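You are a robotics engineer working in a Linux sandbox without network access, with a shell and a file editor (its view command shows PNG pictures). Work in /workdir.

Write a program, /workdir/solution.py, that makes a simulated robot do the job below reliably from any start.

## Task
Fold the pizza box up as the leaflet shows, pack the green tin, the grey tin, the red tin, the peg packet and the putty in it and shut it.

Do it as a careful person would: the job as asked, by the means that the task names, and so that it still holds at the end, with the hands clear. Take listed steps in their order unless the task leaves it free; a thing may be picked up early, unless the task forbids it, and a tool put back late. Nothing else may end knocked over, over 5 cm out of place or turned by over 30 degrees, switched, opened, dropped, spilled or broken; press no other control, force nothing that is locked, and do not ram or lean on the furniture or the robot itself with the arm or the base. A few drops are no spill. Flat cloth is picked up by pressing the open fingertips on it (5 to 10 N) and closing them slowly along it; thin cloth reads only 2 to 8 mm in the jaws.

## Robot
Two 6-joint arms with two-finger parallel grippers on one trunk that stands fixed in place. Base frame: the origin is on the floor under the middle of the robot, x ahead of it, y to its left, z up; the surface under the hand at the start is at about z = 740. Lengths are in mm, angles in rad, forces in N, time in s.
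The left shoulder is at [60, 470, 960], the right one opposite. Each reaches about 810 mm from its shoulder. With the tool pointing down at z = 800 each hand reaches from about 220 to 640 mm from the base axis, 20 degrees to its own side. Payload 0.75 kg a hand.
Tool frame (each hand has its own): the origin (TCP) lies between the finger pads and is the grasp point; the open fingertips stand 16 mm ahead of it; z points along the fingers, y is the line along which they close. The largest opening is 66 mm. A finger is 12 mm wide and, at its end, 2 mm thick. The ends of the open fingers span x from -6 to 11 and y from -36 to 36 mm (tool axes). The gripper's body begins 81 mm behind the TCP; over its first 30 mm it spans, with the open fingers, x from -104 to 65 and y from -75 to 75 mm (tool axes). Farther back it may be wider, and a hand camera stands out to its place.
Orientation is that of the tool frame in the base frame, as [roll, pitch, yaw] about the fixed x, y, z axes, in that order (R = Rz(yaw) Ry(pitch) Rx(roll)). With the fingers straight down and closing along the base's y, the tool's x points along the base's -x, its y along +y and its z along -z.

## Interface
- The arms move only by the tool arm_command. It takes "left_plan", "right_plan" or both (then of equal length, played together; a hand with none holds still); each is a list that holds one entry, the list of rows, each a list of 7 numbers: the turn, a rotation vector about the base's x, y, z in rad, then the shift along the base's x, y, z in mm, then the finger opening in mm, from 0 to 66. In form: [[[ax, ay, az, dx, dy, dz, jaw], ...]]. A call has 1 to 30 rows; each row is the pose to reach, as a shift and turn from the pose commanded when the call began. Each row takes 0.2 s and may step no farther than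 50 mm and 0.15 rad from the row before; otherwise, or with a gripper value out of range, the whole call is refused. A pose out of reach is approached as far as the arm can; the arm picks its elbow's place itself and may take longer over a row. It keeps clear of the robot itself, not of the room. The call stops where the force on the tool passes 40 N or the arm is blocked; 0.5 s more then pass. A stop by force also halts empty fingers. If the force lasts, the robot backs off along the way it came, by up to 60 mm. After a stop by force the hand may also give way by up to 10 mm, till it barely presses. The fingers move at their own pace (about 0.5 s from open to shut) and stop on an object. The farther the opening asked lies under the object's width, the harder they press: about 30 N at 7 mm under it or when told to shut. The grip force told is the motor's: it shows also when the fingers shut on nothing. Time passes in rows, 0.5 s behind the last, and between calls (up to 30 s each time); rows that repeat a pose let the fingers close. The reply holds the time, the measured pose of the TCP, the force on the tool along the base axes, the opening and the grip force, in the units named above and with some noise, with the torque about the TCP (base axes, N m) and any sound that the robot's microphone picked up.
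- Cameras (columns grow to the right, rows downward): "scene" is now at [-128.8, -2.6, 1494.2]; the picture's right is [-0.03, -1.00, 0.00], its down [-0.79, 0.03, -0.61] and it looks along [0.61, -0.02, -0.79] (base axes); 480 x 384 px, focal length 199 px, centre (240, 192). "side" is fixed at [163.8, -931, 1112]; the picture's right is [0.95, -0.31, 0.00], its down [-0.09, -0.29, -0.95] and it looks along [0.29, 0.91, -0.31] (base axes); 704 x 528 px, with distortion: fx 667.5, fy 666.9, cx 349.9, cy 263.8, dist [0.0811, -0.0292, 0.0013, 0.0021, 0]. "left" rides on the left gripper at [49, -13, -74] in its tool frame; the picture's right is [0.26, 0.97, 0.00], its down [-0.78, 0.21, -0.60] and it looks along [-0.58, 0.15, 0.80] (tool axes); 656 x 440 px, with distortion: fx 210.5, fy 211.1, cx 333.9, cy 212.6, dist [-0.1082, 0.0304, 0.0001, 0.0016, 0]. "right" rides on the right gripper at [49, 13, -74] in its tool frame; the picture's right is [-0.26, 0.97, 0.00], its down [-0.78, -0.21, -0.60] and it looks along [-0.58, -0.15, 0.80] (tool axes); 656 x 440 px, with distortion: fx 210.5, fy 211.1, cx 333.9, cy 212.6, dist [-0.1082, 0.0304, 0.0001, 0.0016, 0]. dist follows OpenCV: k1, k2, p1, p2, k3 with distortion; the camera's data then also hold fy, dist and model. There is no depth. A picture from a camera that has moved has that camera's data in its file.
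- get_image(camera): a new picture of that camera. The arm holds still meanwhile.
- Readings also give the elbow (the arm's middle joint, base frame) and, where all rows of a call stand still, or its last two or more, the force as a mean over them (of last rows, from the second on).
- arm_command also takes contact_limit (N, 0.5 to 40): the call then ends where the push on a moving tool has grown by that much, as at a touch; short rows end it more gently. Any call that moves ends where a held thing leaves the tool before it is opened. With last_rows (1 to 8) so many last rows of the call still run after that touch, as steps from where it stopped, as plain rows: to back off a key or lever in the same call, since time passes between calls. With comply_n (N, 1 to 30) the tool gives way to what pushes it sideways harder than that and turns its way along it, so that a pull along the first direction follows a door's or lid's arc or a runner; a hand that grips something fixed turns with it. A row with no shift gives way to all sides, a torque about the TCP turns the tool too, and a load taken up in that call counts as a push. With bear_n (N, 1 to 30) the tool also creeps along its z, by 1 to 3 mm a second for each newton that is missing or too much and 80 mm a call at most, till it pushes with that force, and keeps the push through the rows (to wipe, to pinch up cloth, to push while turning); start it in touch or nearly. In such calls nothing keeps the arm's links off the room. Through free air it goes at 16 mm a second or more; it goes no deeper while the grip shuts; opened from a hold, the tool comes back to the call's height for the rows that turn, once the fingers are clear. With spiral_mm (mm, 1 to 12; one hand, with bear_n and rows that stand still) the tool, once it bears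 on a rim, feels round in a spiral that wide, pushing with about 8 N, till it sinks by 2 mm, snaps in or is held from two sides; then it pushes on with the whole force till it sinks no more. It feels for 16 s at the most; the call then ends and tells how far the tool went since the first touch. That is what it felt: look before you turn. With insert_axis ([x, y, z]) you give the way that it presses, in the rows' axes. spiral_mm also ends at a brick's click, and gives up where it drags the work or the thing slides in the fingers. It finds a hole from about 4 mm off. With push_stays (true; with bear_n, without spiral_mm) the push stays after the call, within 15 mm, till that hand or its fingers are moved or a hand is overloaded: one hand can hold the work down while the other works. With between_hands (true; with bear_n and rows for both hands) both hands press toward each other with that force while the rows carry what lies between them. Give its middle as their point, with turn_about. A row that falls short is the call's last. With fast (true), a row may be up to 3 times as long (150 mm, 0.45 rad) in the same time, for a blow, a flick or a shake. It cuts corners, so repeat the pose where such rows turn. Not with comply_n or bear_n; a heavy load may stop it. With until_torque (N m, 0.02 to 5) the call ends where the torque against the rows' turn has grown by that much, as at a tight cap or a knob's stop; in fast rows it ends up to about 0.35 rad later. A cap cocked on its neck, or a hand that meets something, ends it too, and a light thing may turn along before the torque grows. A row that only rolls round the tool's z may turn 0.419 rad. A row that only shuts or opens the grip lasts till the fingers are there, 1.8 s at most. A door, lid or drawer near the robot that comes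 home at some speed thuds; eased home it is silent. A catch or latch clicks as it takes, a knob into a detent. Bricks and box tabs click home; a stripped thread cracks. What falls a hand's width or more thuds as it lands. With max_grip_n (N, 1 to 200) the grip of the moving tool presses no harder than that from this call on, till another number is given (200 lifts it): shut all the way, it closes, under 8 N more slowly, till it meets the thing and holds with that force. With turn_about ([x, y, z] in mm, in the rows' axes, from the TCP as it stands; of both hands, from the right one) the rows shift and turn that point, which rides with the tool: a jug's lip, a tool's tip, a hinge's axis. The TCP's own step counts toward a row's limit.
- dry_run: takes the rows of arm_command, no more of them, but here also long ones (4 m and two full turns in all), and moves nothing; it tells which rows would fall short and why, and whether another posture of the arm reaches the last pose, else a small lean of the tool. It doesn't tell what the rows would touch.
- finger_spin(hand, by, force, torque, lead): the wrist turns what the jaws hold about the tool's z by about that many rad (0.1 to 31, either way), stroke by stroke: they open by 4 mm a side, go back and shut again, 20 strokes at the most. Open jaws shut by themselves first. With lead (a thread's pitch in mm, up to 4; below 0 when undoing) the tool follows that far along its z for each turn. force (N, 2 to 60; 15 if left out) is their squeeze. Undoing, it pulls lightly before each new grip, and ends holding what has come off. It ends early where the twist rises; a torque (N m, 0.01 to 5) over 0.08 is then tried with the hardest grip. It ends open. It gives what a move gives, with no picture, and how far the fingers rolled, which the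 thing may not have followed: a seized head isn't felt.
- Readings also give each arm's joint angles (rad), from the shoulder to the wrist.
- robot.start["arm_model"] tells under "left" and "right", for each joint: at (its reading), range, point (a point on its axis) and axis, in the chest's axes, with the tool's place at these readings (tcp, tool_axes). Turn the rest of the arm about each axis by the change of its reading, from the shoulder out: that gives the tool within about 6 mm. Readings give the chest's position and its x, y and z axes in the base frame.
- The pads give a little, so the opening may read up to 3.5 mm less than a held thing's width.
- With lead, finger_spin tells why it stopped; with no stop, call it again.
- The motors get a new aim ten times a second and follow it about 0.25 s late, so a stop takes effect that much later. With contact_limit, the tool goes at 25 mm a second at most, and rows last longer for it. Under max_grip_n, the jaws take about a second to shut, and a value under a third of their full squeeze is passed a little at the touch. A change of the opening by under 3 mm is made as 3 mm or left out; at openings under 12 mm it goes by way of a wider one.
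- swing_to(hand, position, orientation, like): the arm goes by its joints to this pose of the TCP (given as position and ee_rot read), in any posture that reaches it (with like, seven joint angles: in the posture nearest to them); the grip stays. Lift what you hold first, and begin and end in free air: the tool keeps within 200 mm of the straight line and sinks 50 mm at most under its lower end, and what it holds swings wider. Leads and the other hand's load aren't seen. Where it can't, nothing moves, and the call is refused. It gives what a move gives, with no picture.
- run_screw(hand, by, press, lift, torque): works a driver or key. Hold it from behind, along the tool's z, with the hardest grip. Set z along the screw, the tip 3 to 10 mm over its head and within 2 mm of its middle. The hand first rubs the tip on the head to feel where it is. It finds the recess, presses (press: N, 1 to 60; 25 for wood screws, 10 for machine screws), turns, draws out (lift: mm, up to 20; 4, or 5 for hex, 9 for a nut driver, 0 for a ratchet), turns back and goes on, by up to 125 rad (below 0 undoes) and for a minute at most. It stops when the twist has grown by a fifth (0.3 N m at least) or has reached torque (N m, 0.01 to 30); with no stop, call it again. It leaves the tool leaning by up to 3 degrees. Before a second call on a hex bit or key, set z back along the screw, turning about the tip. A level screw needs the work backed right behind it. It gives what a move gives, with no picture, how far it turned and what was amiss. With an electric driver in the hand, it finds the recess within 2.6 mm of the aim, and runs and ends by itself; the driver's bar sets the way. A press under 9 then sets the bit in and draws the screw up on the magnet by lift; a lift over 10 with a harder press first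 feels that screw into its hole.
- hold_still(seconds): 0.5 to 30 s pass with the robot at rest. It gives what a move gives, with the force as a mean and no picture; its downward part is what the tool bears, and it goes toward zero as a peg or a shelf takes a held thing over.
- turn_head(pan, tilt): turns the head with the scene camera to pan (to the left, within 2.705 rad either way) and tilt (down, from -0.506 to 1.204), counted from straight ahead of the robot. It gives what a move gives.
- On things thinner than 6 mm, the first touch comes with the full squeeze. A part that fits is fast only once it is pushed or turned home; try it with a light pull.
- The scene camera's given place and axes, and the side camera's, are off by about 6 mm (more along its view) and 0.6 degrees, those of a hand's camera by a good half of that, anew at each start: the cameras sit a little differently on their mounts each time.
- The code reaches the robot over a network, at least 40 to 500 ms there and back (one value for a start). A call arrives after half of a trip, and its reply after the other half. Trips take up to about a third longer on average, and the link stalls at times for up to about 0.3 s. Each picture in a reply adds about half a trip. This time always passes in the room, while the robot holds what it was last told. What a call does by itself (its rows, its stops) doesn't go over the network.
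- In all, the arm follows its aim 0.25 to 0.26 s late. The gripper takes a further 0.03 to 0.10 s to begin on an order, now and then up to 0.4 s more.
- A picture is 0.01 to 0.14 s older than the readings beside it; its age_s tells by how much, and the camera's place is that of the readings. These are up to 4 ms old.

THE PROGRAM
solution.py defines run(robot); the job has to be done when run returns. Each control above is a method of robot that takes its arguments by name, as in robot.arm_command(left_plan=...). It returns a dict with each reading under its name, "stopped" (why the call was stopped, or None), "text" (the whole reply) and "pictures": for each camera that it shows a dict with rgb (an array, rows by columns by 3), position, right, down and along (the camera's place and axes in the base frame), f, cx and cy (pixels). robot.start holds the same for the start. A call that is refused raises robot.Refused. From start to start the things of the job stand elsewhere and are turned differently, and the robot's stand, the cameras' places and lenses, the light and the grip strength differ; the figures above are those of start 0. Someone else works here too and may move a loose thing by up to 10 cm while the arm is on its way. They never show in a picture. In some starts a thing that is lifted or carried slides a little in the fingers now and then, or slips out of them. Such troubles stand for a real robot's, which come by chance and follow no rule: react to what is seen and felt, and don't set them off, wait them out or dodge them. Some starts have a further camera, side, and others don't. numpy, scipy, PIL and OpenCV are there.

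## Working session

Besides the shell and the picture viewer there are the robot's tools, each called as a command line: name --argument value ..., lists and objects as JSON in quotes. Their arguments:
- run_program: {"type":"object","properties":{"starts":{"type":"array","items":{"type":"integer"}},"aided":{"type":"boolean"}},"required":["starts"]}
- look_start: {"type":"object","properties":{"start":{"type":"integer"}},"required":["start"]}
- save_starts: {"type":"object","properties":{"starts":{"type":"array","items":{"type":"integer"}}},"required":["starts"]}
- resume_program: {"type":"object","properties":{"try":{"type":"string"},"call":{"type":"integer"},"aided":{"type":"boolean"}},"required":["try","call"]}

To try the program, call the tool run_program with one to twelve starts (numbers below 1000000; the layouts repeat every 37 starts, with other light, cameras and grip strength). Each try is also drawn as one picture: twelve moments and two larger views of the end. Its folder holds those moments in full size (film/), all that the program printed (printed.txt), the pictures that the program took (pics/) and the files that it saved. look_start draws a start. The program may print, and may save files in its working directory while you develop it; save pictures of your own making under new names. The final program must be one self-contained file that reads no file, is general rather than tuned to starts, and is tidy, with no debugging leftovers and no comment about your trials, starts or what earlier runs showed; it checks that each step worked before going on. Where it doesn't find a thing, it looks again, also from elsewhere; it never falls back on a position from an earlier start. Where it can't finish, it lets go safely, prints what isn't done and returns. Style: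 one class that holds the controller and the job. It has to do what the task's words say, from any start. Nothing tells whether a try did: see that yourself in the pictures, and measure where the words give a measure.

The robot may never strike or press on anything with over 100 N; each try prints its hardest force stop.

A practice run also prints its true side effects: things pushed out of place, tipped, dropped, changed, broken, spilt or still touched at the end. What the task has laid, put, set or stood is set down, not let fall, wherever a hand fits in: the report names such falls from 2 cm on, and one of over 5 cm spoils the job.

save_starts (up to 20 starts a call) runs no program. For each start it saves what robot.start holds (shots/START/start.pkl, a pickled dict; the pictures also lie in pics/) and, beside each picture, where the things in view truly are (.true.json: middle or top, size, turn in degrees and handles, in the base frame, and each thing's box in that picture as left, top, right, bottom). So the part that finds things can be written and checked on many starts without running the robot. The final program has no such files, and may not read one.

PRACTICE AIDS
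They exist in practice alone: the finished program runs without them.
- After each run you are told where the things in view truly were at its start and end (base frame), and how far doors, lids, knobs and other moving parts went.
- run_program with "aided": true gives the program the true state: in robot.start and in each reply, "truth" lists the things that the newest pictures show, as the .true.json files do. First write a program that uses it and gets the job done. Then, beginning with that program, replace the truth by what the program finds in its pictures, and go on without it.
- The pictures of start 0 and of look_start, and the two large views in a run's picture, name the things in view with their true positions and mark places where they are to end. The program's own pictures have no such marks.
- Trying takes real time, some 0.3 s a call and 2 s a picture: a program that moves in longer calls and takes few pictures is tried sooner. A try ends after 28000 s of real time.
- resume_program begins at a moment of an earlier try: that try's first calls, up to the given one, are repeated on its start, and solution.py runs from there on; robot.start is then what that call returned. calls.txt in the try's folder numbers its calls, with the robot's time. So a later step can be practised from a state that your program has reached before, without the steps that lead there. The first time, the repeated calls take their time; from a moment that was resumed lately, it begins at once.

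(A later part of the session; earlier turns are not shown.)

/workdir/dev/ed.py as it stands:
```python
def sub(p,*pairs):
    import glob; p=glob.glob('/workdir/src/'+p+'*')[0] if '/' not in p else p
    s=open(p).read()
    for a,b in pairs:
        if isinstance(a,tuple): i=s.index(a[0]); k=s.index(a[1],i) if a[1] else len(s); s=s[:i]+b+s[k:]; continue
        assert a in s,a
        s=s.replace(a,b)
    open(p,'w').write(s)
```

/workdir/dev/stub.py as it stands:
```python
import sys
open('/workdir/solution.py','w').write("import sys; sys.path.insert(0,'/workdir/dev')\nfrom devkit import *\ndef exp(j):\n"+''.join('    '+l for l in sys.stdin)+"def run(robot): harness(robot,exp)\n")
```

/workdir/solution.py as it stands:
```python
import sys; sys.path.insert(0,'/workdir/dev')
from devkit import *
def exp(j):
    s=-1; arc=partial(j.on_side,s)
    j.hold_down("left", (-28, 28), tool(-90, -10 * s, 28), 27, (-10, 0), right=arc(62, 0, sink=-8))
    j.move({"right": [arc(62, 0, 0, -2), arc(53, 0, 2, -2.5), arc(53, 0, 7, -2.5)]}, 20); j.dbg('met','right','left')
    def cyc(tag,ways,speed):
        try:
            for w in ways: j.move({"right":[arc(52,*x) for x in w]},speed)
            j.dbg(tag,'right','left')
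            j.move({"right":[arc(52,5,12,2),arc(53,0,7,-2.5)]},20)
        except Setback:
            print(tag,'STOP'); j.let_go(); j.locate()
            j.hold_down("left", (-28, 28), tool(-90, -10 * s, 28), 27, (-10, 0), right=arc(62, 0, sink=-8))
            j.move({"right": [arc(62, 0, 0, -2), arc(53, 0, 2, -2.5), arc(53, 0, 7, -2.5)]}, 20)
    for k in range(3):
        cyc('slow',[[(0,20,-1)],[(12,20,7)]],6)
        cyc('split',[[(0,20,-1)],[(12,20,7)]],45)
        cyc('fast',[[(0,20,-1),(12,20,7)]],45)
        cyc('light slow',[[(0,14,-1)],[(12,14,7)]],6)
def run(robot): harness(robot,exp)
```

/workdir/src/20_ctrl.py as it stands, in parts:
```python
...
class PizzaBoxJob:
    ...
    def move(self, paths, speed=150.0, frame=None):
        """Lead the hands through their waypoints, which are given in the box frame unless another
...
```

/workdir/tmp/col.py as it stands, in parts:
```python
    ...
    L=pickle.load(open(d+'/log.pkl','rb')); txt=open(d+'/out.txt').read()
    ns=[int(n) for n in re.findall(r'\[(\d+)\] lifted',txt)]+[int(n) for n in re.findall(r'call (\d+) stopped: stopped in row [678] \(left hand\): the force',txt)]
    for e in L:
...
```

resume_program --try "067_start8" --call 107 --aided true

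```text
start 8: the program ran to its end; ended at 293 s after 36 calls; force stops 0; side effects: pz box is still touched; pz box right side is still touched; picture: runs/070_start8/film.png
truly, at the start (base frame, mm): pizza box middle [307.0, -32.0, 741.0], turned -175.0 degrees; green tin middle [512.0, 142.0, 752.0], turned 95.0 degrees; pizza box inside top [307.0, -34.0, 743.0], turned -175.0 degrees; grey tin middle [590.0, 99.0, 752.0], turned 70.0 degrees; red tin middle [550.0, 37.0, 752.0], turned -116.0 degrees; peg packet middle [568.0, -86.0, 749.0], turned 172.0 degrees; putty middle [561.0, -206.0, 750.0], turned -53.0 degrees; pizza box back wall middle [319.0, -155.0, 741.0], turned to -0.0 degrees (shut 90.0, open 0.0); pizza box left back ear middle [436.0, -143.0, 741.0], turned to 0.0 degrees (shut 90.0, open 0.0); pizza box lid middle [330.0, -273.0, 741.0], turned to 0.0 degrees (shut 90.0, open 0.0); pizza box left lid wing middle [438.0, -266.0, 741.0], turned to 0.0 degrees (shut 90.0, open 0.0); pizza box left side middle [424.0, -21.0, 741.0], turned to 0.0 degrees (shut 90.0, open 0.0); pizza box wall top middle [292.0, 120.0, 741.0], turned to -0.0 degrees (shut 90.0, open 0.0); pizza box inner wall middle [289.0, 149.0, 741.0], turned to -0.0 degrees (shut 90.0, open 0.0); pizza box front wall middle [295.0, 90.0, 741.0], turned to -0.0 degrees (shut 90.0, open 0.0); pizza box right lid wing middle [223.0, -286.0, 741.0], turned to 0.0 degrees (shut 90.0, open 0.0)
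truly, at the end (base frame, mm): pizza box middle [389.0, -9.0, 741.0], turned -174.0 degrees; green tin middle [513.0, 192.0, 752.0], turned 125.0 degrees; pizza box inside top [389.0, -11.0, 743.0], turned -174.0 degrees; grey tin middle [590.0, 99.0, 752.0], turned 70.0 degrees; red tin middle [564.0, 185.0, 752.0], turned -86.0 degrees; peg packet middle [569.0, -325.0, 749.0], turned 83.0 degrees; putty middle [565.0, -205.0, 750.0], turned -58.0 degrees; pizza box right side middle [272.0, -22.0, 741.0], turned to 0.0 degrees (shut 90.0, open 0.0); pizza box front wall middle [376.0, 113.0, 742.0], turned to 0.0 degrees (shut 90.0, open 0.0); pizza box right back ear middle [285.0, -144.0, 741.0], turned to 0.1 degrees (shut 90.0, open 0.0); pizza box left side middle [482.0, 0.0, 768.0], turned to 86.5 degrees (shut 90.0, open 0.0); pizza box wall top middle [373.0, 143.0, 742.0], turned to -0.0 degrees (shut 90.0, open 0.0); pizza box right front ear middle [259.0, 100.0, 742.0], turned to 0.0 degrees (shut 90.0, open 0.0); pizza box left front ear middle [475.0, 122.0, 768.0], turned to -11.5 degrees (shut 90.0, open 0.0); pizza box back wall middle [402.0, -132.0, 741.0], turned to 0.0 degrees (shut 90.0, open 0.0); pizza box inner wall middle [370.0, 172.0, 742.0], turned to -0.0 degrees (shut 90.0, open 0.0)
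truly, parts that move: pizza box back wall turns from 90 (shut) to 0 (open) degrees: -0 at the start, -0 to 0.1 on the way, 0 at the end; pizza box left back ear turns from 90 (shut) to 0 (open) degrees: 0 at the start, 0 to 0 on the way, 0 at the end; pizza box lid turns from 90 (shut) to 0 (open) degrees: 0 at the start, 0 to 0 on the way, -0 at the end; pizza box left lid wing turns from 90 (shut) to 0 (open) degrees: 0 at the start, 0 to 0 on the way, 0 at the end; pizza box left side turns from 90 (shut) to 0 (open) degrees: 0 at the start, 0 to 86.6 on the way, 86.5 at the end; pizza box wall top turns from 90 (shut) to 0 (open) degrees: -0 at the start, -0 to -0 on the way, -0 at the end; pizza box inner wall turns from 90 (shut) to 0 (open) degrees: -0 at the start, -0 to -0 on the way, -0 at the end; pizza box front wall turns from 90 (shut) to 0 (open) degrees: -0 at the start, -0 to -0 on the way, 0 at the end
```

```bash
cd /workdir && ./o | cut -c1-220
```

```text
== /workdir/runs/070_start8
[110] met R [-114.1   -9.6    8.5] e[-1.1  1.4  3.2] g66 f[-9 -3  1] L [-27.1  24.9   5.7] e[0.5 1.6 1.2] g0 f[12 -2 28] | FFE=-12 FS=87 box=380 -16 741 y2 t0
[112] slow R [-111.3  -10.2   11.9] e[-0.6  0.8 -4.1] g66 f[-20  -3  -6] L [-25.4  25.6   5.6] e[2.1 2.3 1.1] g0 f[13 -1 29] | NS=4.5 box=382 -14 741 y3 t0
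[115] split R [-110.2  -10.9   12.6] e[ 0.6  0.1 -3.5] g66 f[-21  -1  -6] L [-24.7  26.    5.8] e[2.9 2.7 1.4] g0 f[12 -1 30] | FFE=-11 NS=6 box=383 -14 741 y3 t0
[117] fast R [-108.7  -11.6   11.6] e[ 2.1 -0.6 -4.5] g66 f[-20  -1  -8] L [-23.7  26.7   5.5] e[3.9 3.4 1. ] g0 f[12  0 28] | NS=4.4 box=384 -13 741 y4 t0
[120] light slow R [-108.7  -11.7   13.4] e[ 2.1 -0.6 -2.7] g66 f[-14  -3  -5] L [-23.7  26.8   5.5] e[3.9 3.5 1. ] g0 f[12  0 29] | NS=7 box=385 -13 741 y4 t0
[123] slow R [-107.   -12.2   11.7] e[ 3.8 -1.2 -4.4] g66 f[-18  -2  -7] L [-22.7  27.2   5.9] e[4.9 3.9 1.5] g0 f[13  0 29] | NS=4.6 box=386 -12 741 y4 t0
[126] split R [-105.9  -13.1   11.6] e[ 4.9 -2.1 -4.5] g66 f[-18  -2  -7] L [-22.   27.7   5.6] e[5.5 4.3 1.1] g0 f[12  1 29] | NS=4.7 box=387 -11 741 y5 t0
[128] fast R [-105.   -13.4   12.5] e[ 5.8 -2.4 -3.6] g66 f[-19  -3  -7] L [-21.7  27.9   5.6] e[5.8 4.5 1.1] g0 f[13  0 28] | NS=5
[131] light slow R [-105.   -13.5   12.4] e[ 5.8 -2.4 -3.7] g66 f[-13  -1  -6] L [-21.7  27.9   5.6] e[5.8 4.6 1.1] g0 f[13  1 30] |
[134] slow R [-103.9  -13.9   11. ] e[ 6.9 -2.9 -5.1] g66 f[-17  -1  -7] L [-21.1  28.3   5.8] e[6.5 4.9 1.4] g0 f[12  0 29] | NS=4.1 box=388 -10 741 y6 t0
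[137] split R [-103.5  -14.5   11.8] e[ 7.3 -3.5 -4.3] g66 f[-19  -2  -7] L [-20.8  28.5   5.8] e[6.8 5.1 1.4] g0 f[13  0 28] | NS=4.8 box=389 -10 741 y6 t0
[139] fast R [-102.5  -14.7   11.4] e[ 8.2 -3.6 -4.7] g66 f[-18  -2  -7] L [-20.5  28.9   5.8] e[7.1 5.5 1.4] g0 f[12  1 29] | NS=4.4 box=389 -9 741 y6 t0
[142] light slow R [-102.7  -14.8   13.1] e[ 8.1 -3.8 -2.9] g66 f[-12  -3  -7] L [-20.6  29.    5.8] e[7.  5.6 1.3] g0 f[12  1 29] | NS=6
real 131
```

```bash
cd /workdir && ./py <<'E'
from ed import sub
sub('40',('''        self.move({"right": [arc(62, 0, 0, -2), arc(53, 0, 2, -2.5), arc(53, 0, 7, -2.5)]}, 20)
        self.move({"right": [arc(52, 0, 20, -1), arc(52, 10, 20, 7), arc(52, 20, 19, 9.5), arc(52, 31, 18, 9.5)]}, 45)
''','''        self.move({"right": [arc(62, 0, 0, -2), arc(53, 0, 2, -2.5), arc(53, 0, 7, -2.5)]}, 20)
        self.move({"right": [arc(52, 0, 18, -1.5)]})
        self.dbg("loaded", "right", "left")
        self.move({"right": [arc(52, 10, 18, 7)]}, 6)
        self.move({"right": [arc(52, 20, 18, 9.5), arc(52, 31, 17, 9.5)]}, 20)
'''))
E
python3 dev/stub.py <<'E'
job(j,0,3,4)
E
```

```text
(no output)
```

run_program --starts '[48,37,14,8,1]' --aided true

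```text
start 48: the program ran to its end; ended at 312 s after 132 calls; force stops 0; side effects: none; picture: runs/071_start48/film.png
truly, at the start (base frame, mm): pizza box middle [328.0, 127.0, 741.0], turned 165.0 degrees; green tin middle [499.0, 35.0, 752.0], turned 11.0 degrees; pizza box inside top [327.0, 126.0, 743.0], turned 165.0 degrees; grey tin middle [699.0, 255.0, 752.0], turned -141.0 degrees; red tin middle [552.0, 82.0, 752.0], turned -176.0 degrees; peg packet middle [603.0, 234.0, 749.0], turned 98.0 degrees; putty middle [473.0, -82.0, 750.0], turned 82.0 degrees; anchor locker middle [507.0, 420.0, 747.0], turned -90.0 degrees; small gun middle [445.0, 446.0, 747.0], turned -90.0 degrees; small gun middle [395.0, 446.0, 747.0], turned -90.0 degrees; pizza box inner wall middle [375.0, 304.0, 741.0], turned to -0.0 degrees (shut 90.0, open 0.0); radome middle [507.0, 475.0, 751.0], turned -90.0 degrees; pizza box wall top middle [368.0, 275.0, 741.0], turned to -0.0 degrees (shut 90.0, open 0.0); small gun middle [345.0, 446.0, 747.0], turned -90.0 degrees; pizza box left front ear middle [474.0, 215.0, 741.0], turned to -0.0 degrees (shut 90.0, open 0.0); pizza box front wall middle [360.0, 246.0, 741.0], turned to -0.0 degrees (shut 90.0, open 0.0)
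truly, at the end (base frame, mm): pizza box middle [392.0, -9.0, 741.0], turned 179.0 degrees; green tin middle [569.0, 96.0, 752.0], turned 41.0 degrees; pizza box inside top [392.0, -11.0, 743.0], turned 179.0 degrees; grey tin middle [699.0, 255.0, 752.0], turned -141.0 degrees; red tin middle [567.0, 172.0, 752.0], turned -169.0 degrees; peg packet middle [603.0, 234.0, 749.0], turned 98.0 degrees; putty middle [569.0, -218.0, 750.0], turned 59.0 degrees; pizza box right front ear middle [296.0, 115.0, 768.0], turned to -8.4 degrees (shut 90.0, open 0.0); pizza box front wall middle [394.0, 114.0, 742.0], turned to 0.0 degrees (shut 90.0, open 0.0); pizza box wall top middle [394.0, 144.0, 742.0], turned to 0.0 degrees (shut 90.0, open 0.0); pizza box inner wall middle [395.0, 174.0, 742.0], turned to -0.0 degrees (shut 90.0, open 0.0); pizza box left front ear middle [493.0, 111.0, 768.0], turned to -13.0 degrees (shut 90.0, open 0.0); pizza box right side middle [298.0, -7.0, 768.0], turned to 85.5 degrees (shut 90.0, open 0.0); pizza box lid middle [388.0, -250.0, 741.0], turned to -0.0 degrees (shut 90.0, open 0.0); pizza box left side middle [484.0, -11.0, 768.0], turned to 87.3 degrees (shut 90.0, open 0.0); pizza box lid flap middle [386.0, -364.0, 742.0], turned to 0.3 degrees (shut 90.0, open 0.0)
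truly, parts that move: pizza box inner wall turns from 90 (shut) to 0 (open) degrees: -0 at the start, -0 to -0 on the way, -0 at the end; pizza box wall top turns from 90 (shut) to 0 (open) degrees: -0 at the start, -0 to -0 on the way, 0 at the end; pizza box left front ear turns from 90 (shut) to 0 (open) degrees: -0 at the start, -27.9 to -0 on the way, -13 at the end; pizza box front wall turns from 90 (shut) to 0 (open) degrees: -0 at the start, -0 to -0 on the way, 0 at the end; pizza box lid turns from 90 (shut) to 0 (open) degrees: 0 at the start, 0 to 0 on the way, -0 at the end; pizza box left lid wing turns from 90 (shut) to 0 (open) degrees: 0 at the start, 0 to 0.1 on the way, 0.1 at the end; pizza box back wall turns from 90 (shut) to 0 (open) degrees: -0 at the start, -0 to 0.1 on the way, -0 at the end; pizza box right front ear turns from 90 (shut) to 0 (open) degrees: -0 at the start, -20.6 to 0.1 on the way, -8.4 at the end

start 37: the program ran to its end; ended at 325 s after 134 calls; force stops 0; side effects: none; picture: runs/071_start37/film.png
truly, at the start (base frame, mm): pizza box middle [353.0, -59.0, 741.0], turned -172.0 degrees; green tin middle [560.0, 147.0, 752.0], turned 104.0 degrees; pizza box inside top [353.0, -61.0, 743.0], turned -172.0 degrees; grey tin middle [652.0, 121.0, 752.0], turned -80.0 degrees; red tin middle [567.0, -24.0, 752.0], turned -116.0 degrees; peg packet middle [599.0, -389.0, 749.0], turned 126.0 degrees; putty middle [553.0, -154.0, 750.0], turned -105.0 degrees; pizza box back wall middle [369.0, -182.0, 741.0], turned to -0.0 degrees (shut 90.0, open 0.0); pizza box lid middle [384.0, -299.0, 741.0], turned to 0.0 degrees (shut 90.0, open 0.0); pizza box wall top middle [333.0, 92.0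, 741.0], turned to -0.0 degrees (shut 90.0, open 0.0); pizza box front wall middle [336.0, 63.0, 741.0], turned to -0.0 degrees (shut 90.0, open 0.0); pizza box inner wall middle [329.0, 122.0, 741.0], turned to -0.0 degrees (shut 90.0, open 0.0); pizza box right back ear middle [252.0, -196.0, 741.0], turned to 0.0 degrees (shut 90.0, open 0.0); pizza box right lid wing middle [278.0, -316.0, 741.0], turned to 0.0 degrees (shut 90.0, open 0.0); pizza box left front ear middle [454.0, 78.0, 741.0], turned to -0.0 degrees (shut 90.0, open 0.0); pizza box left lid wing middle [492.0, -288.0, 741.0], turned to 0.0 degrees (shut 90.0, open 0.0)
truly, at the end (base frame, mm): pizza box middle [387.0, -15.0, 741.0], turned -179.0 degrees; green tin middle [560.0, 147.0, 752.0], turned 104.0 degrees; pizza box inside top [387.0, -17.0, 743.0], turned -179.0 degrees; grey tin middle [652.0, 121.0, 752.0], turned -80.0 degrees; red tin middle [574.0, -280.0, 752.0], turned -146.0 degrees; peg packet middle [599.0, -389.0, 749.0], turned 126.0 degrees; putty middle [574.0, -191.0, 750.0], turned -105.0 degrees; pizza box left front ear middle [482.0, 109.0, 768.0], turned to -10.1 degrees (shut 90.0, open 0.0); pizza box wall top middle [383.0, 138.0, 742.0], turned to -0.0 degrees (shut 90.0, open 0.0); pizza box front wall middle [384.0, 108.0, 742.0], turned to 0.0 degrees (shut 90.0, open 0.0); pizza box inner wall middle [382.0, 167.0, 742.0], turned to -0.0 degrees (shut 90.0, open 0.0); pizza box right front ear middle [285.0, 104.0, 768.0], turned to -10.7 degrees (shut 90.0, open 0.0); pizza box left side middle [480.0, -13.0, 768.0], turned to 86.1 degrees (shut 90.0, open 0.0); pizza box lid middle [393.0, -256.0, 741.0], turned to -0.0 degrees (shut 90.0, open 0.0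); pizza box lid flap middle [396.0, -370.0, 742.0], turned to 0.2 degrees (shut 90.0, open 0.0); pizza box right side middle [294.0, -17.0, 768.0], turned to 86.3 degrees (shut 90.0, open 0.0)
truly, parts that move: pizza box back wall turns from 90 (shut) to 0 (open) degrees: -0 at the start, -0 to 0.1 on the way, 0 at the end; pizza box lid turns from 90 (shut) to 0 (open) degrees: 0 at the start, 0 to 0 on the way, -0 at the end; pizza box wall top turns from 90 (shut) to 0 (open) degrees: -0 at the start, -0 to -0 on the way, -0 at the end; pizza box front wall turns from 90 (shut) to 0 (open) degrees: -0 at the start, -0 to 0.1 on the way, 0 at the end; pizza box inner wall turns from 90 (shut) to 0 (open) degrees: -0 at the start, -0 to -0 on the way, -0 at the end; pizza box right back ear turns from 90 (shut) to 0 (open) degrees: 0 at the start, -24.1 to 0 on the way, -10.7 at the end; pizza box right lid wing turns from 90 (shut) to 0 (open) degrees: 0 at the start, 0 to 0.3 on the way, 0.3 at the end; pizza box left front ear turns from 90 (shut) to 0 (open) degrees: -0 at the start, -23.8 to -0 on the way, -10.1 at the end

start 14: the program ran to its end; ended at 302 s after 138 calls; force stops 0; side effects: none; picture: runs/071_start14/film.png
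truly, at the start (base frame, mm): pizza box middle [378.0, 170.0, 741.0], turned 163.0 degrees; green tin middle [574.0, 114.0, 752.0], turned 24.0 degrees; pizza box inside top [378.0, 169.0, 743.0], turned 163.0 degrees; grey tin middle [693.0, 249.0, 752.0], turned 9.0 degrees; red tin middle [511.0, -119.0, 752.0], turned 59.0 degrees; peg packet middle [537.0, -22.0, 749.0], turned 119.0 degrees; putty middle [579.0, -140.0, 750.0], turned -73.0 degrees; pizza box front wall middle [415.0, 288.0, 741.0], turned to -0.0 degrees (shut 90.0, open 0.0); pizza box right side middle [266.0, 206.0, 741.0], turned to 0.0 degrees (shut 90.0, open 0.0); pizza box left side middle [491.0, 135.0, 741.0], turned to 0.0 degrees (shut 90.0, open 0.0); pizza box wall top middle [424.0, 316.0, 741.0], turned to 0.0 degrees (shut 90.0, open 0.0); pizza box back wall middle [342.0, 53.0, 741.0], turned to -0.0 degrees (shut 90.0, open 0.0); pizza box right front ear middle [302.0, 322.0, 741.0], turned to -0.0 degrees (shut 90.0, open 0.0); pizza box left front ear middle [528.0, 252.0, 741.0], turned to -0.0 degrees (shut 90.0, open 0.0); pizza box inner wall middle [433.0, 344.0, 741.0], turned to 0.0 degrees (shut 90.0, open 0.0); pizza box right back ear middle [229.0, 89.0, 741.0], turned to 0.0 degrees (shut 90.0, open 0.0)
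truly, at the end (base frame, mm): pizza box middle [393.0, -7.0, 741.0], turned 177.0 degrees; green tin middle [574.0, 114.0, 752.0], turned 24.0 degrees; pizza box inside top [392.0, -8.0, 743.0], turned 177.0 degrees; grey tin middle [693.0, 249.0, 752.0], turned 9.0 degrees; red tin middle [573.0, -239.0, 752.0], turned 30.0 degrees; peg packet middle [570.0, -313.0, 749.0], turned 91.0 degrees; putty middle [579.0, -140.0, 750.0], turned -73.0 degrees; pizza box front wall middle [399.0, 116.0, 742.0], turned to 0.0 degrees (shut 90.0, open 0.0); pizza box wall top middle [400.0, 146.0, 742.0], turned to 0.0 degrees (shut 90.0, open 0.0); pizza box right front ear middle [300.0, 120.0, 768.0], turned to -10.8 degrees (shut 90.0, open 0.0); pizza box left front ear middle [497.0, 110.0, 768.0], turned to -10.5 degrees (shut 90.0, open 0.0); pizza box inner wall middle [401.0, 176.0, 742.0], turned to -0.0 degrees (shut 90.0, open 0.0); pizza box right side middle [299.0, -2.0, 768.0], turned to 86.2 degrees (shut 90.0, open 0.0); pizza box left side middle [486.0, -11.0, 768.0], turned to 86.2 degrees (shut 90.0, open 0.0); pizza box lid middle [381.0, -248.0, 741.0], turned to 0.0 degrees (shut 90.0, open 0.0); pizza box lid flap middle [375.0, -361.0, 742.0], turned to 0.3 degrees (shut 90.0, open 0.0)
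truly, parts that move: pizza box front wall turns from 90 (shut) to 0 (open) degrees: -0 at the start, -0 to 0.1 on the way, 0 at the end; pizza box right side turns from 90 (shut) to 0 (open) degrees: 0 at the start, 0 to 145 on the way, 86.2 at the end; pizza box left side turns from 90 (shut) to 0 (open) degrees: 0 at the start, 0 to 145.1 on the way, 86.2 at the end; pizza box wall top turns from 90 (shut) to 0 (open) degrees: 0 at the start, 0 to 0 on the way, 0 at the end; pizza box back wall turns from 90 (shut) to 0 (open) degrees: -0 at the start, -0 to 0.1 on the way, -0 at the end; pizza box right front ear turns from 90 (shut) to 0 (open) degrees: -0 at the start, -24.4 to -0 on the way, -10.8 at the end; pizza box left front ear turns from 90 (shut) to 0 (open) degrees: -0 at the start, -24.5 to -0 on the way, -10.5 at the end; pizza box inner wall turns from 90 (shut) to 0 (open) degrees: 0 at the start, 0 to 0 on the way, -0 at the end

start 8: the program ran to its end; ended at 277 s after 127 calls; force stops 0; side effects: none; picture: runs/071_start8/film.png
truly, at the start (base frame, mm): pizza box middle [307.0, -32.0, 741.0], turned -175.0 degrees; green tin middle [512.0, 142.0, 752.0], turned 95.0 degrees; pizza box inside top [307.0, -34.0, 743.0], turned -175.0 degrees; grey tin middle [590.0, 99.0, 752.0], turned 70.0 degrees; red tin middle [550.0, 37.0, 752.0], turned -116.0 degrees; peg packet middle [568.0, -86.0, 749.0], turned 172.0 degrees; putty middle [561.0, -206.0, 750.0], turned -53.0 degrees; pizza box back wall middle [319.0, -155.0, 741.0], turned to -0.0 degrees (shut 90.0, open 0.0); pizza box left back ear middle [436.0, -143.0, 741.0], turned to 0.0 degrees (shut 90.0, open 0.0); pizza box lid middle [330.0,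 -273.0, 741.0], turned to 0.0 degrees (shut 90.0, open 0.0); pizza box left lid wing middle [438.0, -266.0, 741.0], turned to 0.0 degrees (shut 90.0, open 0.0); pizza box left side middle [424.0, -21.0, 741.0], turned to 0.0 degrees (shut 90.0, open 0.0); pizza box wall top middle [292.0, 120.0, 741.0], turned to -0.0 degrees (shut 90.0, open 0.0); pizza box inner wall middle [289.0, 149.0, 741.0], turned to -0.0 degrees (shut 90.0, open 0.0); pizza box front wall middle [295.0, 90.0, 741.0], turned to -0.0 degrees (shut 90.0, open 0.0); pizza box right lid wing middle [223.0, -286.0, 741.0], turned to 0.0 degrees (shut 90.0, open 0.0)
truly, at the end (base frame, mm): pizza box middle [382.0, -14.0, 742.0], turned -178.0 degrees; green tin middle [515.0, 192.0, 752.0], turned 125.0 degrees; pizza box inside top [382.0, -16.0, 743.0], turned -178.0 degrees; grey tin middle [590.0, 99.0, 752.0], turned 70.0 degrees; red tin middle [562.0, 185.0, 752.0], turned -86.0 degrees; peg packet middle [565.0, -293.0, 749.0], turned 119.0 degrees; putty middle [561.0, -206.0, 750.0], turned -53.0 degrees; pizza box left front ear middle [476.0, 111.0, 768.0], turned to -11.7 degrees (shut 90.0, open 0.0); pizza box wall top middle [376.0, 139.0, 742.0], turned to -0.0 degrees (shut 90.0, open 0.0); pizza box front wall middle [377.0, 109.0, 742.0], turned to 0.0 degrees (shut 90.0, open 0.0); pizza box inner wall middle [375.0, 168.0, 742.0], turned to -0.0 degrees (shut 90.0, open 0.0); pizza box right front ear middle [278.0, 104.0, 768.0], turned to -12.2 degrees (shut 90.0, open 0.0); pizza box lid middle [391.0, -255.0, 741.0], turned to 0.0 degrees (shut 90.0, open 0.0); pizza box left side middle [475.0, -11.0, 768.0], turned to 86.6 degrees (shut 90.0, open 0.0); pizza box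 lid flap middle [395.0, -368.0, 742.0], turned to 0.3 degrees (shut 90.0, open 0.0); pizza box right side middle [289.0, -17.0, 768.0], turned to 86.8 degrees (shut 90.0, open 0.0)
truly, parts that move: pizza box back wall turns from 90 (shut) to 0 (open) degrees: -0 at the start, -0 to 0.1 on the way, -0 at the end; pizza box left back ear turns from 90 (shut) to 0 (open) degrees: 0 at the start, -26.6 to 0 on the way, -11.8 at the end; pizza box lid turns from 90 (shut) to 0 (open) degrees: 0 at the start, -0.1 to 0 on the way, 0 at the end; pizza box left lid wing turns from 90 (shut) to 0 (open) degrees: 0 at the start, 0 to 0.4 on the way, 0.4 at the end; pizza box left side turns from 90 (shut) to 0 (open) degrees: 0 at the start, 0 to 145.9 on the way, 86.6 at the end; pizza box wall top turns from 90 (shut) to 0 (open) degrees: -0 at the start, -0 to -0 on the way, -0 at the end; pizza box inner wall turns from 90 (shut) to 0 (open) degrees: -0 at the start, -0 to -0 on the way, -0 at the end; pizza box front wall turns from 90 (shut) to 0 (open) degrees: -0 at the start, -0 to 0.1 on the way, 0 at the end

start 1: the program ran to its end; ended at 272 s after 124 calls; force stops 0; side effects: none; picture: runs/071_start1/film.png
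truly, at the start (base frame, mm): pizza box middle [308.0, 9.0, 741.0], turned 180.0 degrees; green tin middle [674.0, 145.0, 752.0], turned -70.0 degrees; pizza box inside top [308.0, 7.0, 743.0], turned 180.0 degrees; grey tin middle [573.0, 90.0, 752.0], turned 92.0 degrees; red tin middle [562.0, -20.0, 752.0], turned -136.0 degrees; peg packet middle [550.0, -162.0, 749.0], turned 4.0 degrees; putty middle [532.0, -234.0, 750.0], turned -14.0 degrees; pizza box left front ear middle [426.0, 132.0, 741.0], turned to -0.0 degrees (shut 90.0, open 0.0); pizza box wall top middle [308.0, 162.0, 741.0], turned to -0.0 degrees (shut 90.0, open 0.0); pizza box front wall middle [308.0, 132.0, 741.0], turned to -0.0 degrees (shut 90.0, open 0.0); pizza box inner wall middle [308.0, 192.0, 741.0], turned to -0.0 degrees (shut 90.0, open 0.0); pizza box left lid wing middle [416.0, -236.0, 741.0], turned to 0.0 degrees (shut 90.0, open 0.0); pizza box left side middle [426.0, 9.0, 741.0], turned to 0.0 degrees (shut 90.0, open 0.0); small gun middle [395.0, 346.0, 747.0], turned -90.0 degrees; small gun middle [345.0, 346.0, 747.0], turned -90.0 degrees; pizza box lid middle [308.0, -232.0, 741.0], turned to 0.0 degrees (shut 90.0, open 0.0)
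truly, at the end (base frame, mm): pizza box middle [393.0, -13.0, 741.0], turned -180.0 degrees; green tin middle [674.0, 145.0, 752.0], turned -70.0 degrees; pizza box inside top [393.0, -14.0, 743.0], turned -180.0 degrees; grey tin middle [573.0, 90.0, 752.0], turned 92.0 degrees; red tin middle [525.0, 189.0, 752.0], turned -77.0 degrees; peg packet middle [572.0, -191.0, 749.0], turned -90.0 degrees; putty middle [573.0, -282.0, 750.0], turned -60.0 degrees; pizza box front wall middle [393.0, 111.0, 742.0], turned to 0.1 degrees (shut 90.0, open 0.0); pizza box wall top middle [393.0, 140.0, 742.0], turned to -0.0 degrees (shut 90.0, open 0.0); pizza box left front ear middle [491.0, 109.0, 768.0], turned to -9.6 degrees (shut 90.0, open 0.0); pizza box right front ear middle [294.0, 109.0, 768.0], turned to -11.0 degrees (shut 90.0, open 0.0); pizza box inner wall middle [393.0, 170.0, 742.0], turned to -0.0 degrees (shut 90.0, open 0.0); pizza box lid middle [393.0, -254.0, 741.0], turned to -0.0 degrees (shut 90.0, open 0.0); pizza box left side middle [486.0, -13.0, 768.0], turned to 85.8 degrees (shut 90.0, open 0.0); pizza box right side middle [300.0, -13.0, 768.0], turned to 86.3 degrees (shut 90.0, open 0.0); pizza box lid flap middle [394.0, -367.0, 742.0], turned to 0.2 degrees (shut 90.0, open 0.0)
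truly, parts that move: pizza box left front ear turns from 90 (shut) to 0 (open) degrees: -0 at the start, -23.2 to -0 on the way, -9.6 at the end; pizza box wall top turns from 90 (shut) to 0 (open) degrees: -0 at the start, -0 to -0 on the way, -0 at the end; pizza box front wall turns from 90 (shut) to 0 (open) degrees: -0 at the start, -0 to 0.1 on the way, 0.1 at the end; pizza box inner wall turns from 90 (shut) to 0 (open) degrees: -0 at the start, -0 to -0 on the way, -0 at the end; pizza box left lid wing turns from 90 (shut) to 0 (open) degrees: 0 at the start, 0 to 0.5 on the way, 0.4 at the end; pizza box left side turns from 90 (shut) to 0 (open) degrees: 0 at the start, 0 to 144.7 on the way, 85.8 at the end; pizza box lid turns from 90 (shut) to 0 (open) degrees: 0 at the start, 0 to 0 on the way, -0 at the end; pizza box right lid wing turns from 90 (shut) to 0 (open) degrees: 0 at the start, 0 to 0.3 on the way, 0.3 at the end
```

```bash
cd /workdir && for d in runs/071_*; do echo $d; sed -n '/STEP 2/,$p' $d/out.txt | grep -E "lifted|!!|Trouble|\] 135|fit" | sed -E 's/stopped: stopped//; s/\(the readings.*//; s/\] 135 .*\|/] 135/' | cut -c1-170 | head -14; done
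```

```text
runs/071_start1
[90] lifted R [103.4 -15.1  33.5] e[-1.1 -4.   1.5] g66 f[23  3 -1] L [-30.3  21.7   5.3] e[-1.9 -1.6  0.8] g0 f[-4 -1 29] | FS=31 box=394 -14 741 y0 t0
[98] 135 FBE=-23 FFE=-23 FS=145
[103] fit 0.88 [395.6 -12.8  -0.7] err [ 0.9 -0.   0.4] FFE=0(-10) FS=87(86)
[110] lifted R [-106.2  -10.1   30.7] e[-1.7  0.9 -1.3] g66 f[-21  -5  -1] L [-28.1  24.1   5.1] e[-0.5  0.8  0.7] g0 f[12 -3 29] | NS=28 box=396 -13 741 y0 t0
[118] 135 NBE=-25 NFE=-25 NS=145
[123] fit 0.81 [393.3 -11.5   0. ] err [0.5 0.4 0.1] FFE=0(-10) NFE=0(-11) NS=88(86)
runs/071_start14
[104] lifted R [102.8 -15.   33.3] e[-1.7 -3.9  1.3] g66 f[20  0 -1] L [-27.3  22.    5.9] e[ 1.2 -1.4  1.5] g0 f[-2 -4 27] | FS=32 box=395 -8 741 y-3 t0
[112] 135 FBE=-24 FFE=-24 FS=145
[117] fit 0.86 [397.1  -5.8  -3.1] err [ 1.1 -0.3 -0.1] FS=88(86) FFE=0(-10)
[124] lifted R [-106.3  -10.2   31.8] e[-1.8  0.8 -0.3] g66 f[-22  -5   0] L [-27.4  22.6   6. ] e[ 0.2 -0.7  1.5] g0 f[10 -1 29] | NS=29 box=396 -7 741 y-3 t0
[132] 135 NBE=-24 NFE=-24 NS=145
[137] fit 0.79 [393.2  -4.1  -2.5] err [0.2 0.4 0.6] NS=88(86) NFE=0(-11) FFE=0(-10)
runs/071_start37
[100] lifted R [100.9 -13.7  34.2] e[-3.6 -2.7  2.1] g66 f[20  2  0] L [-29.8  22.7   4.9] e[-1.3 -0.6  0.4] g0 f[-4 -2 26] | FS=33 box=388 -17 741 y1 t0
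[108] 135 FBE=-24 FFE=-24 FS=145
[113] fit 0.87 [388.2 -15.4   0.7] err [0.8 1.5 0.2] FFE=0(-10) FS=87(86)
[120] lifted R [-106.9  -11.4   29.5] e[-2.4 -0.3 -2.5] g66 f[-22  -4   0] L [-26.4  24.7   4.6] e[1.2 1.3 0.1] g0 f[13 -3 29] | NS=27 box=389 -15 741 y1 t0
[128] 135 NBE=-24 NFE=-24 NS=145
[133] fit 0.80 [386.7 -13.    1.5] err [0.2 0.9 0.9] FFE=0(-10) NFE=0(-11) NS=88(86)
runs/071_start48
[98] lifted R [104.9 -15.3  33.1] e[ 0.4 -4.2  1.1] g66 f[22  2  0] L [-29.1  22.1   5. ] e[-0.7 -1.3  0.6] g0 f[-5  0 28] | FS=30 box=390 -10 741 y-1 t0
[106] 135 FBE=-28 FFE=-28 FS=147
[111] fit 0.83 [398.6 -10.1  -1.8] err [ 0.5 -0.5 -0.4] FFE=0(-13) FS=89(87)
[118] lifted R [-106.9  -10.8   27.9] e[-2.4  0.2 -4.1] g66 f[-20  -3  -2] L [-25.9  24.1   5.4] e[1.6 0.8 1. ] g0 f[ 9  2 28] | NS=24 box=392 -8 741 y-1 t0
[126] 135 NBE=-21 NFE=-21 NS=144
[131] fit 0.78 [398.   -9.4  -1.3] err [-0.   0.2  0.2] FFE=0(-13) NFE=0(-8) NS=87(86)
[131] fit 0.73 [398.1  -9.4  -1.3] err [0.  0.1 0.1] FFE=0(-13) NFE=0(-8) NS=-41(86)
[131] fit 0.73 [398.1  -9.4  -1.3] err [0.  0.1 0.1] FFE=0(-13) NFE=0(-8) NS=-41(86)
[131] fit 0.78 [398.   -9.4  -1.3] err [-0.   0.2  0.2] FFE=0(-13) NFE=0(-8) NS=87(86)
[131] fit 0.73 [398.1  -9.4  -1.3] err [0.  0.2 0.1] FFE=0(-13) NFE=0(-8) NS=-41(86)
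[131] fit 0.78 [398.   -9.4  -1.3] err [-0.   0.2  0.2] FFE=0(-13) NFE=0(-8) NS=87(86)
[131] fit 0.78 [398.   -9.4  -1.3] err [-0.   0.2  0.2] FFE=0(-13) NFE=0(-8) NS=87(86)
[131] fit 0.73 [398.1  -9.5  -1.3] err [0.1 0.1 0.1] FFE=0(-13) NFE=0(-8) NS=-41(86)
[131] fit 0.73 [398.1  -9.4  -1.3] err [0.  0.1 0.1] FFE=0(-13) NFE=0(-8) NS=-41(86)
runs/071_start8
[93] lifted R [103.  -14.3  33.6] e[-1.5 -3.3  1.6] g66 f[21  2 -2] L [-29.   22.3   5.6] e[-0.6 -1.   1.1] g0 f[-4 -4 27] | FS=30 box=380 -15 741 y2 t0
[101] 135 FBE=-27 FFE=-27 FS=146 box=381 -15 741 y1 t0
[106] fit 0.87 [392.3 -15.4   1.1] err [ 0.7 -0.3 -0.1] FS=88(87) FFE=0(-12)
[113] lifted R [-108.2  -10.5   29.3] e[-3.7  0.5 -2.7] g66 f[-22  -4  -1] L [-26.4  25.1   6. ] e[1.2 1.8 1.5] g0 f[12 -1 29] | NS=24
[121] 135 NBE=-26 NFE=-26 NS=146
[126] fit 0.80 [392.1 -14.7   1.8] err [ 0.6  0.3 -0.4] FFE=0(-12) NFE=0(-12) NS=88(87)
```

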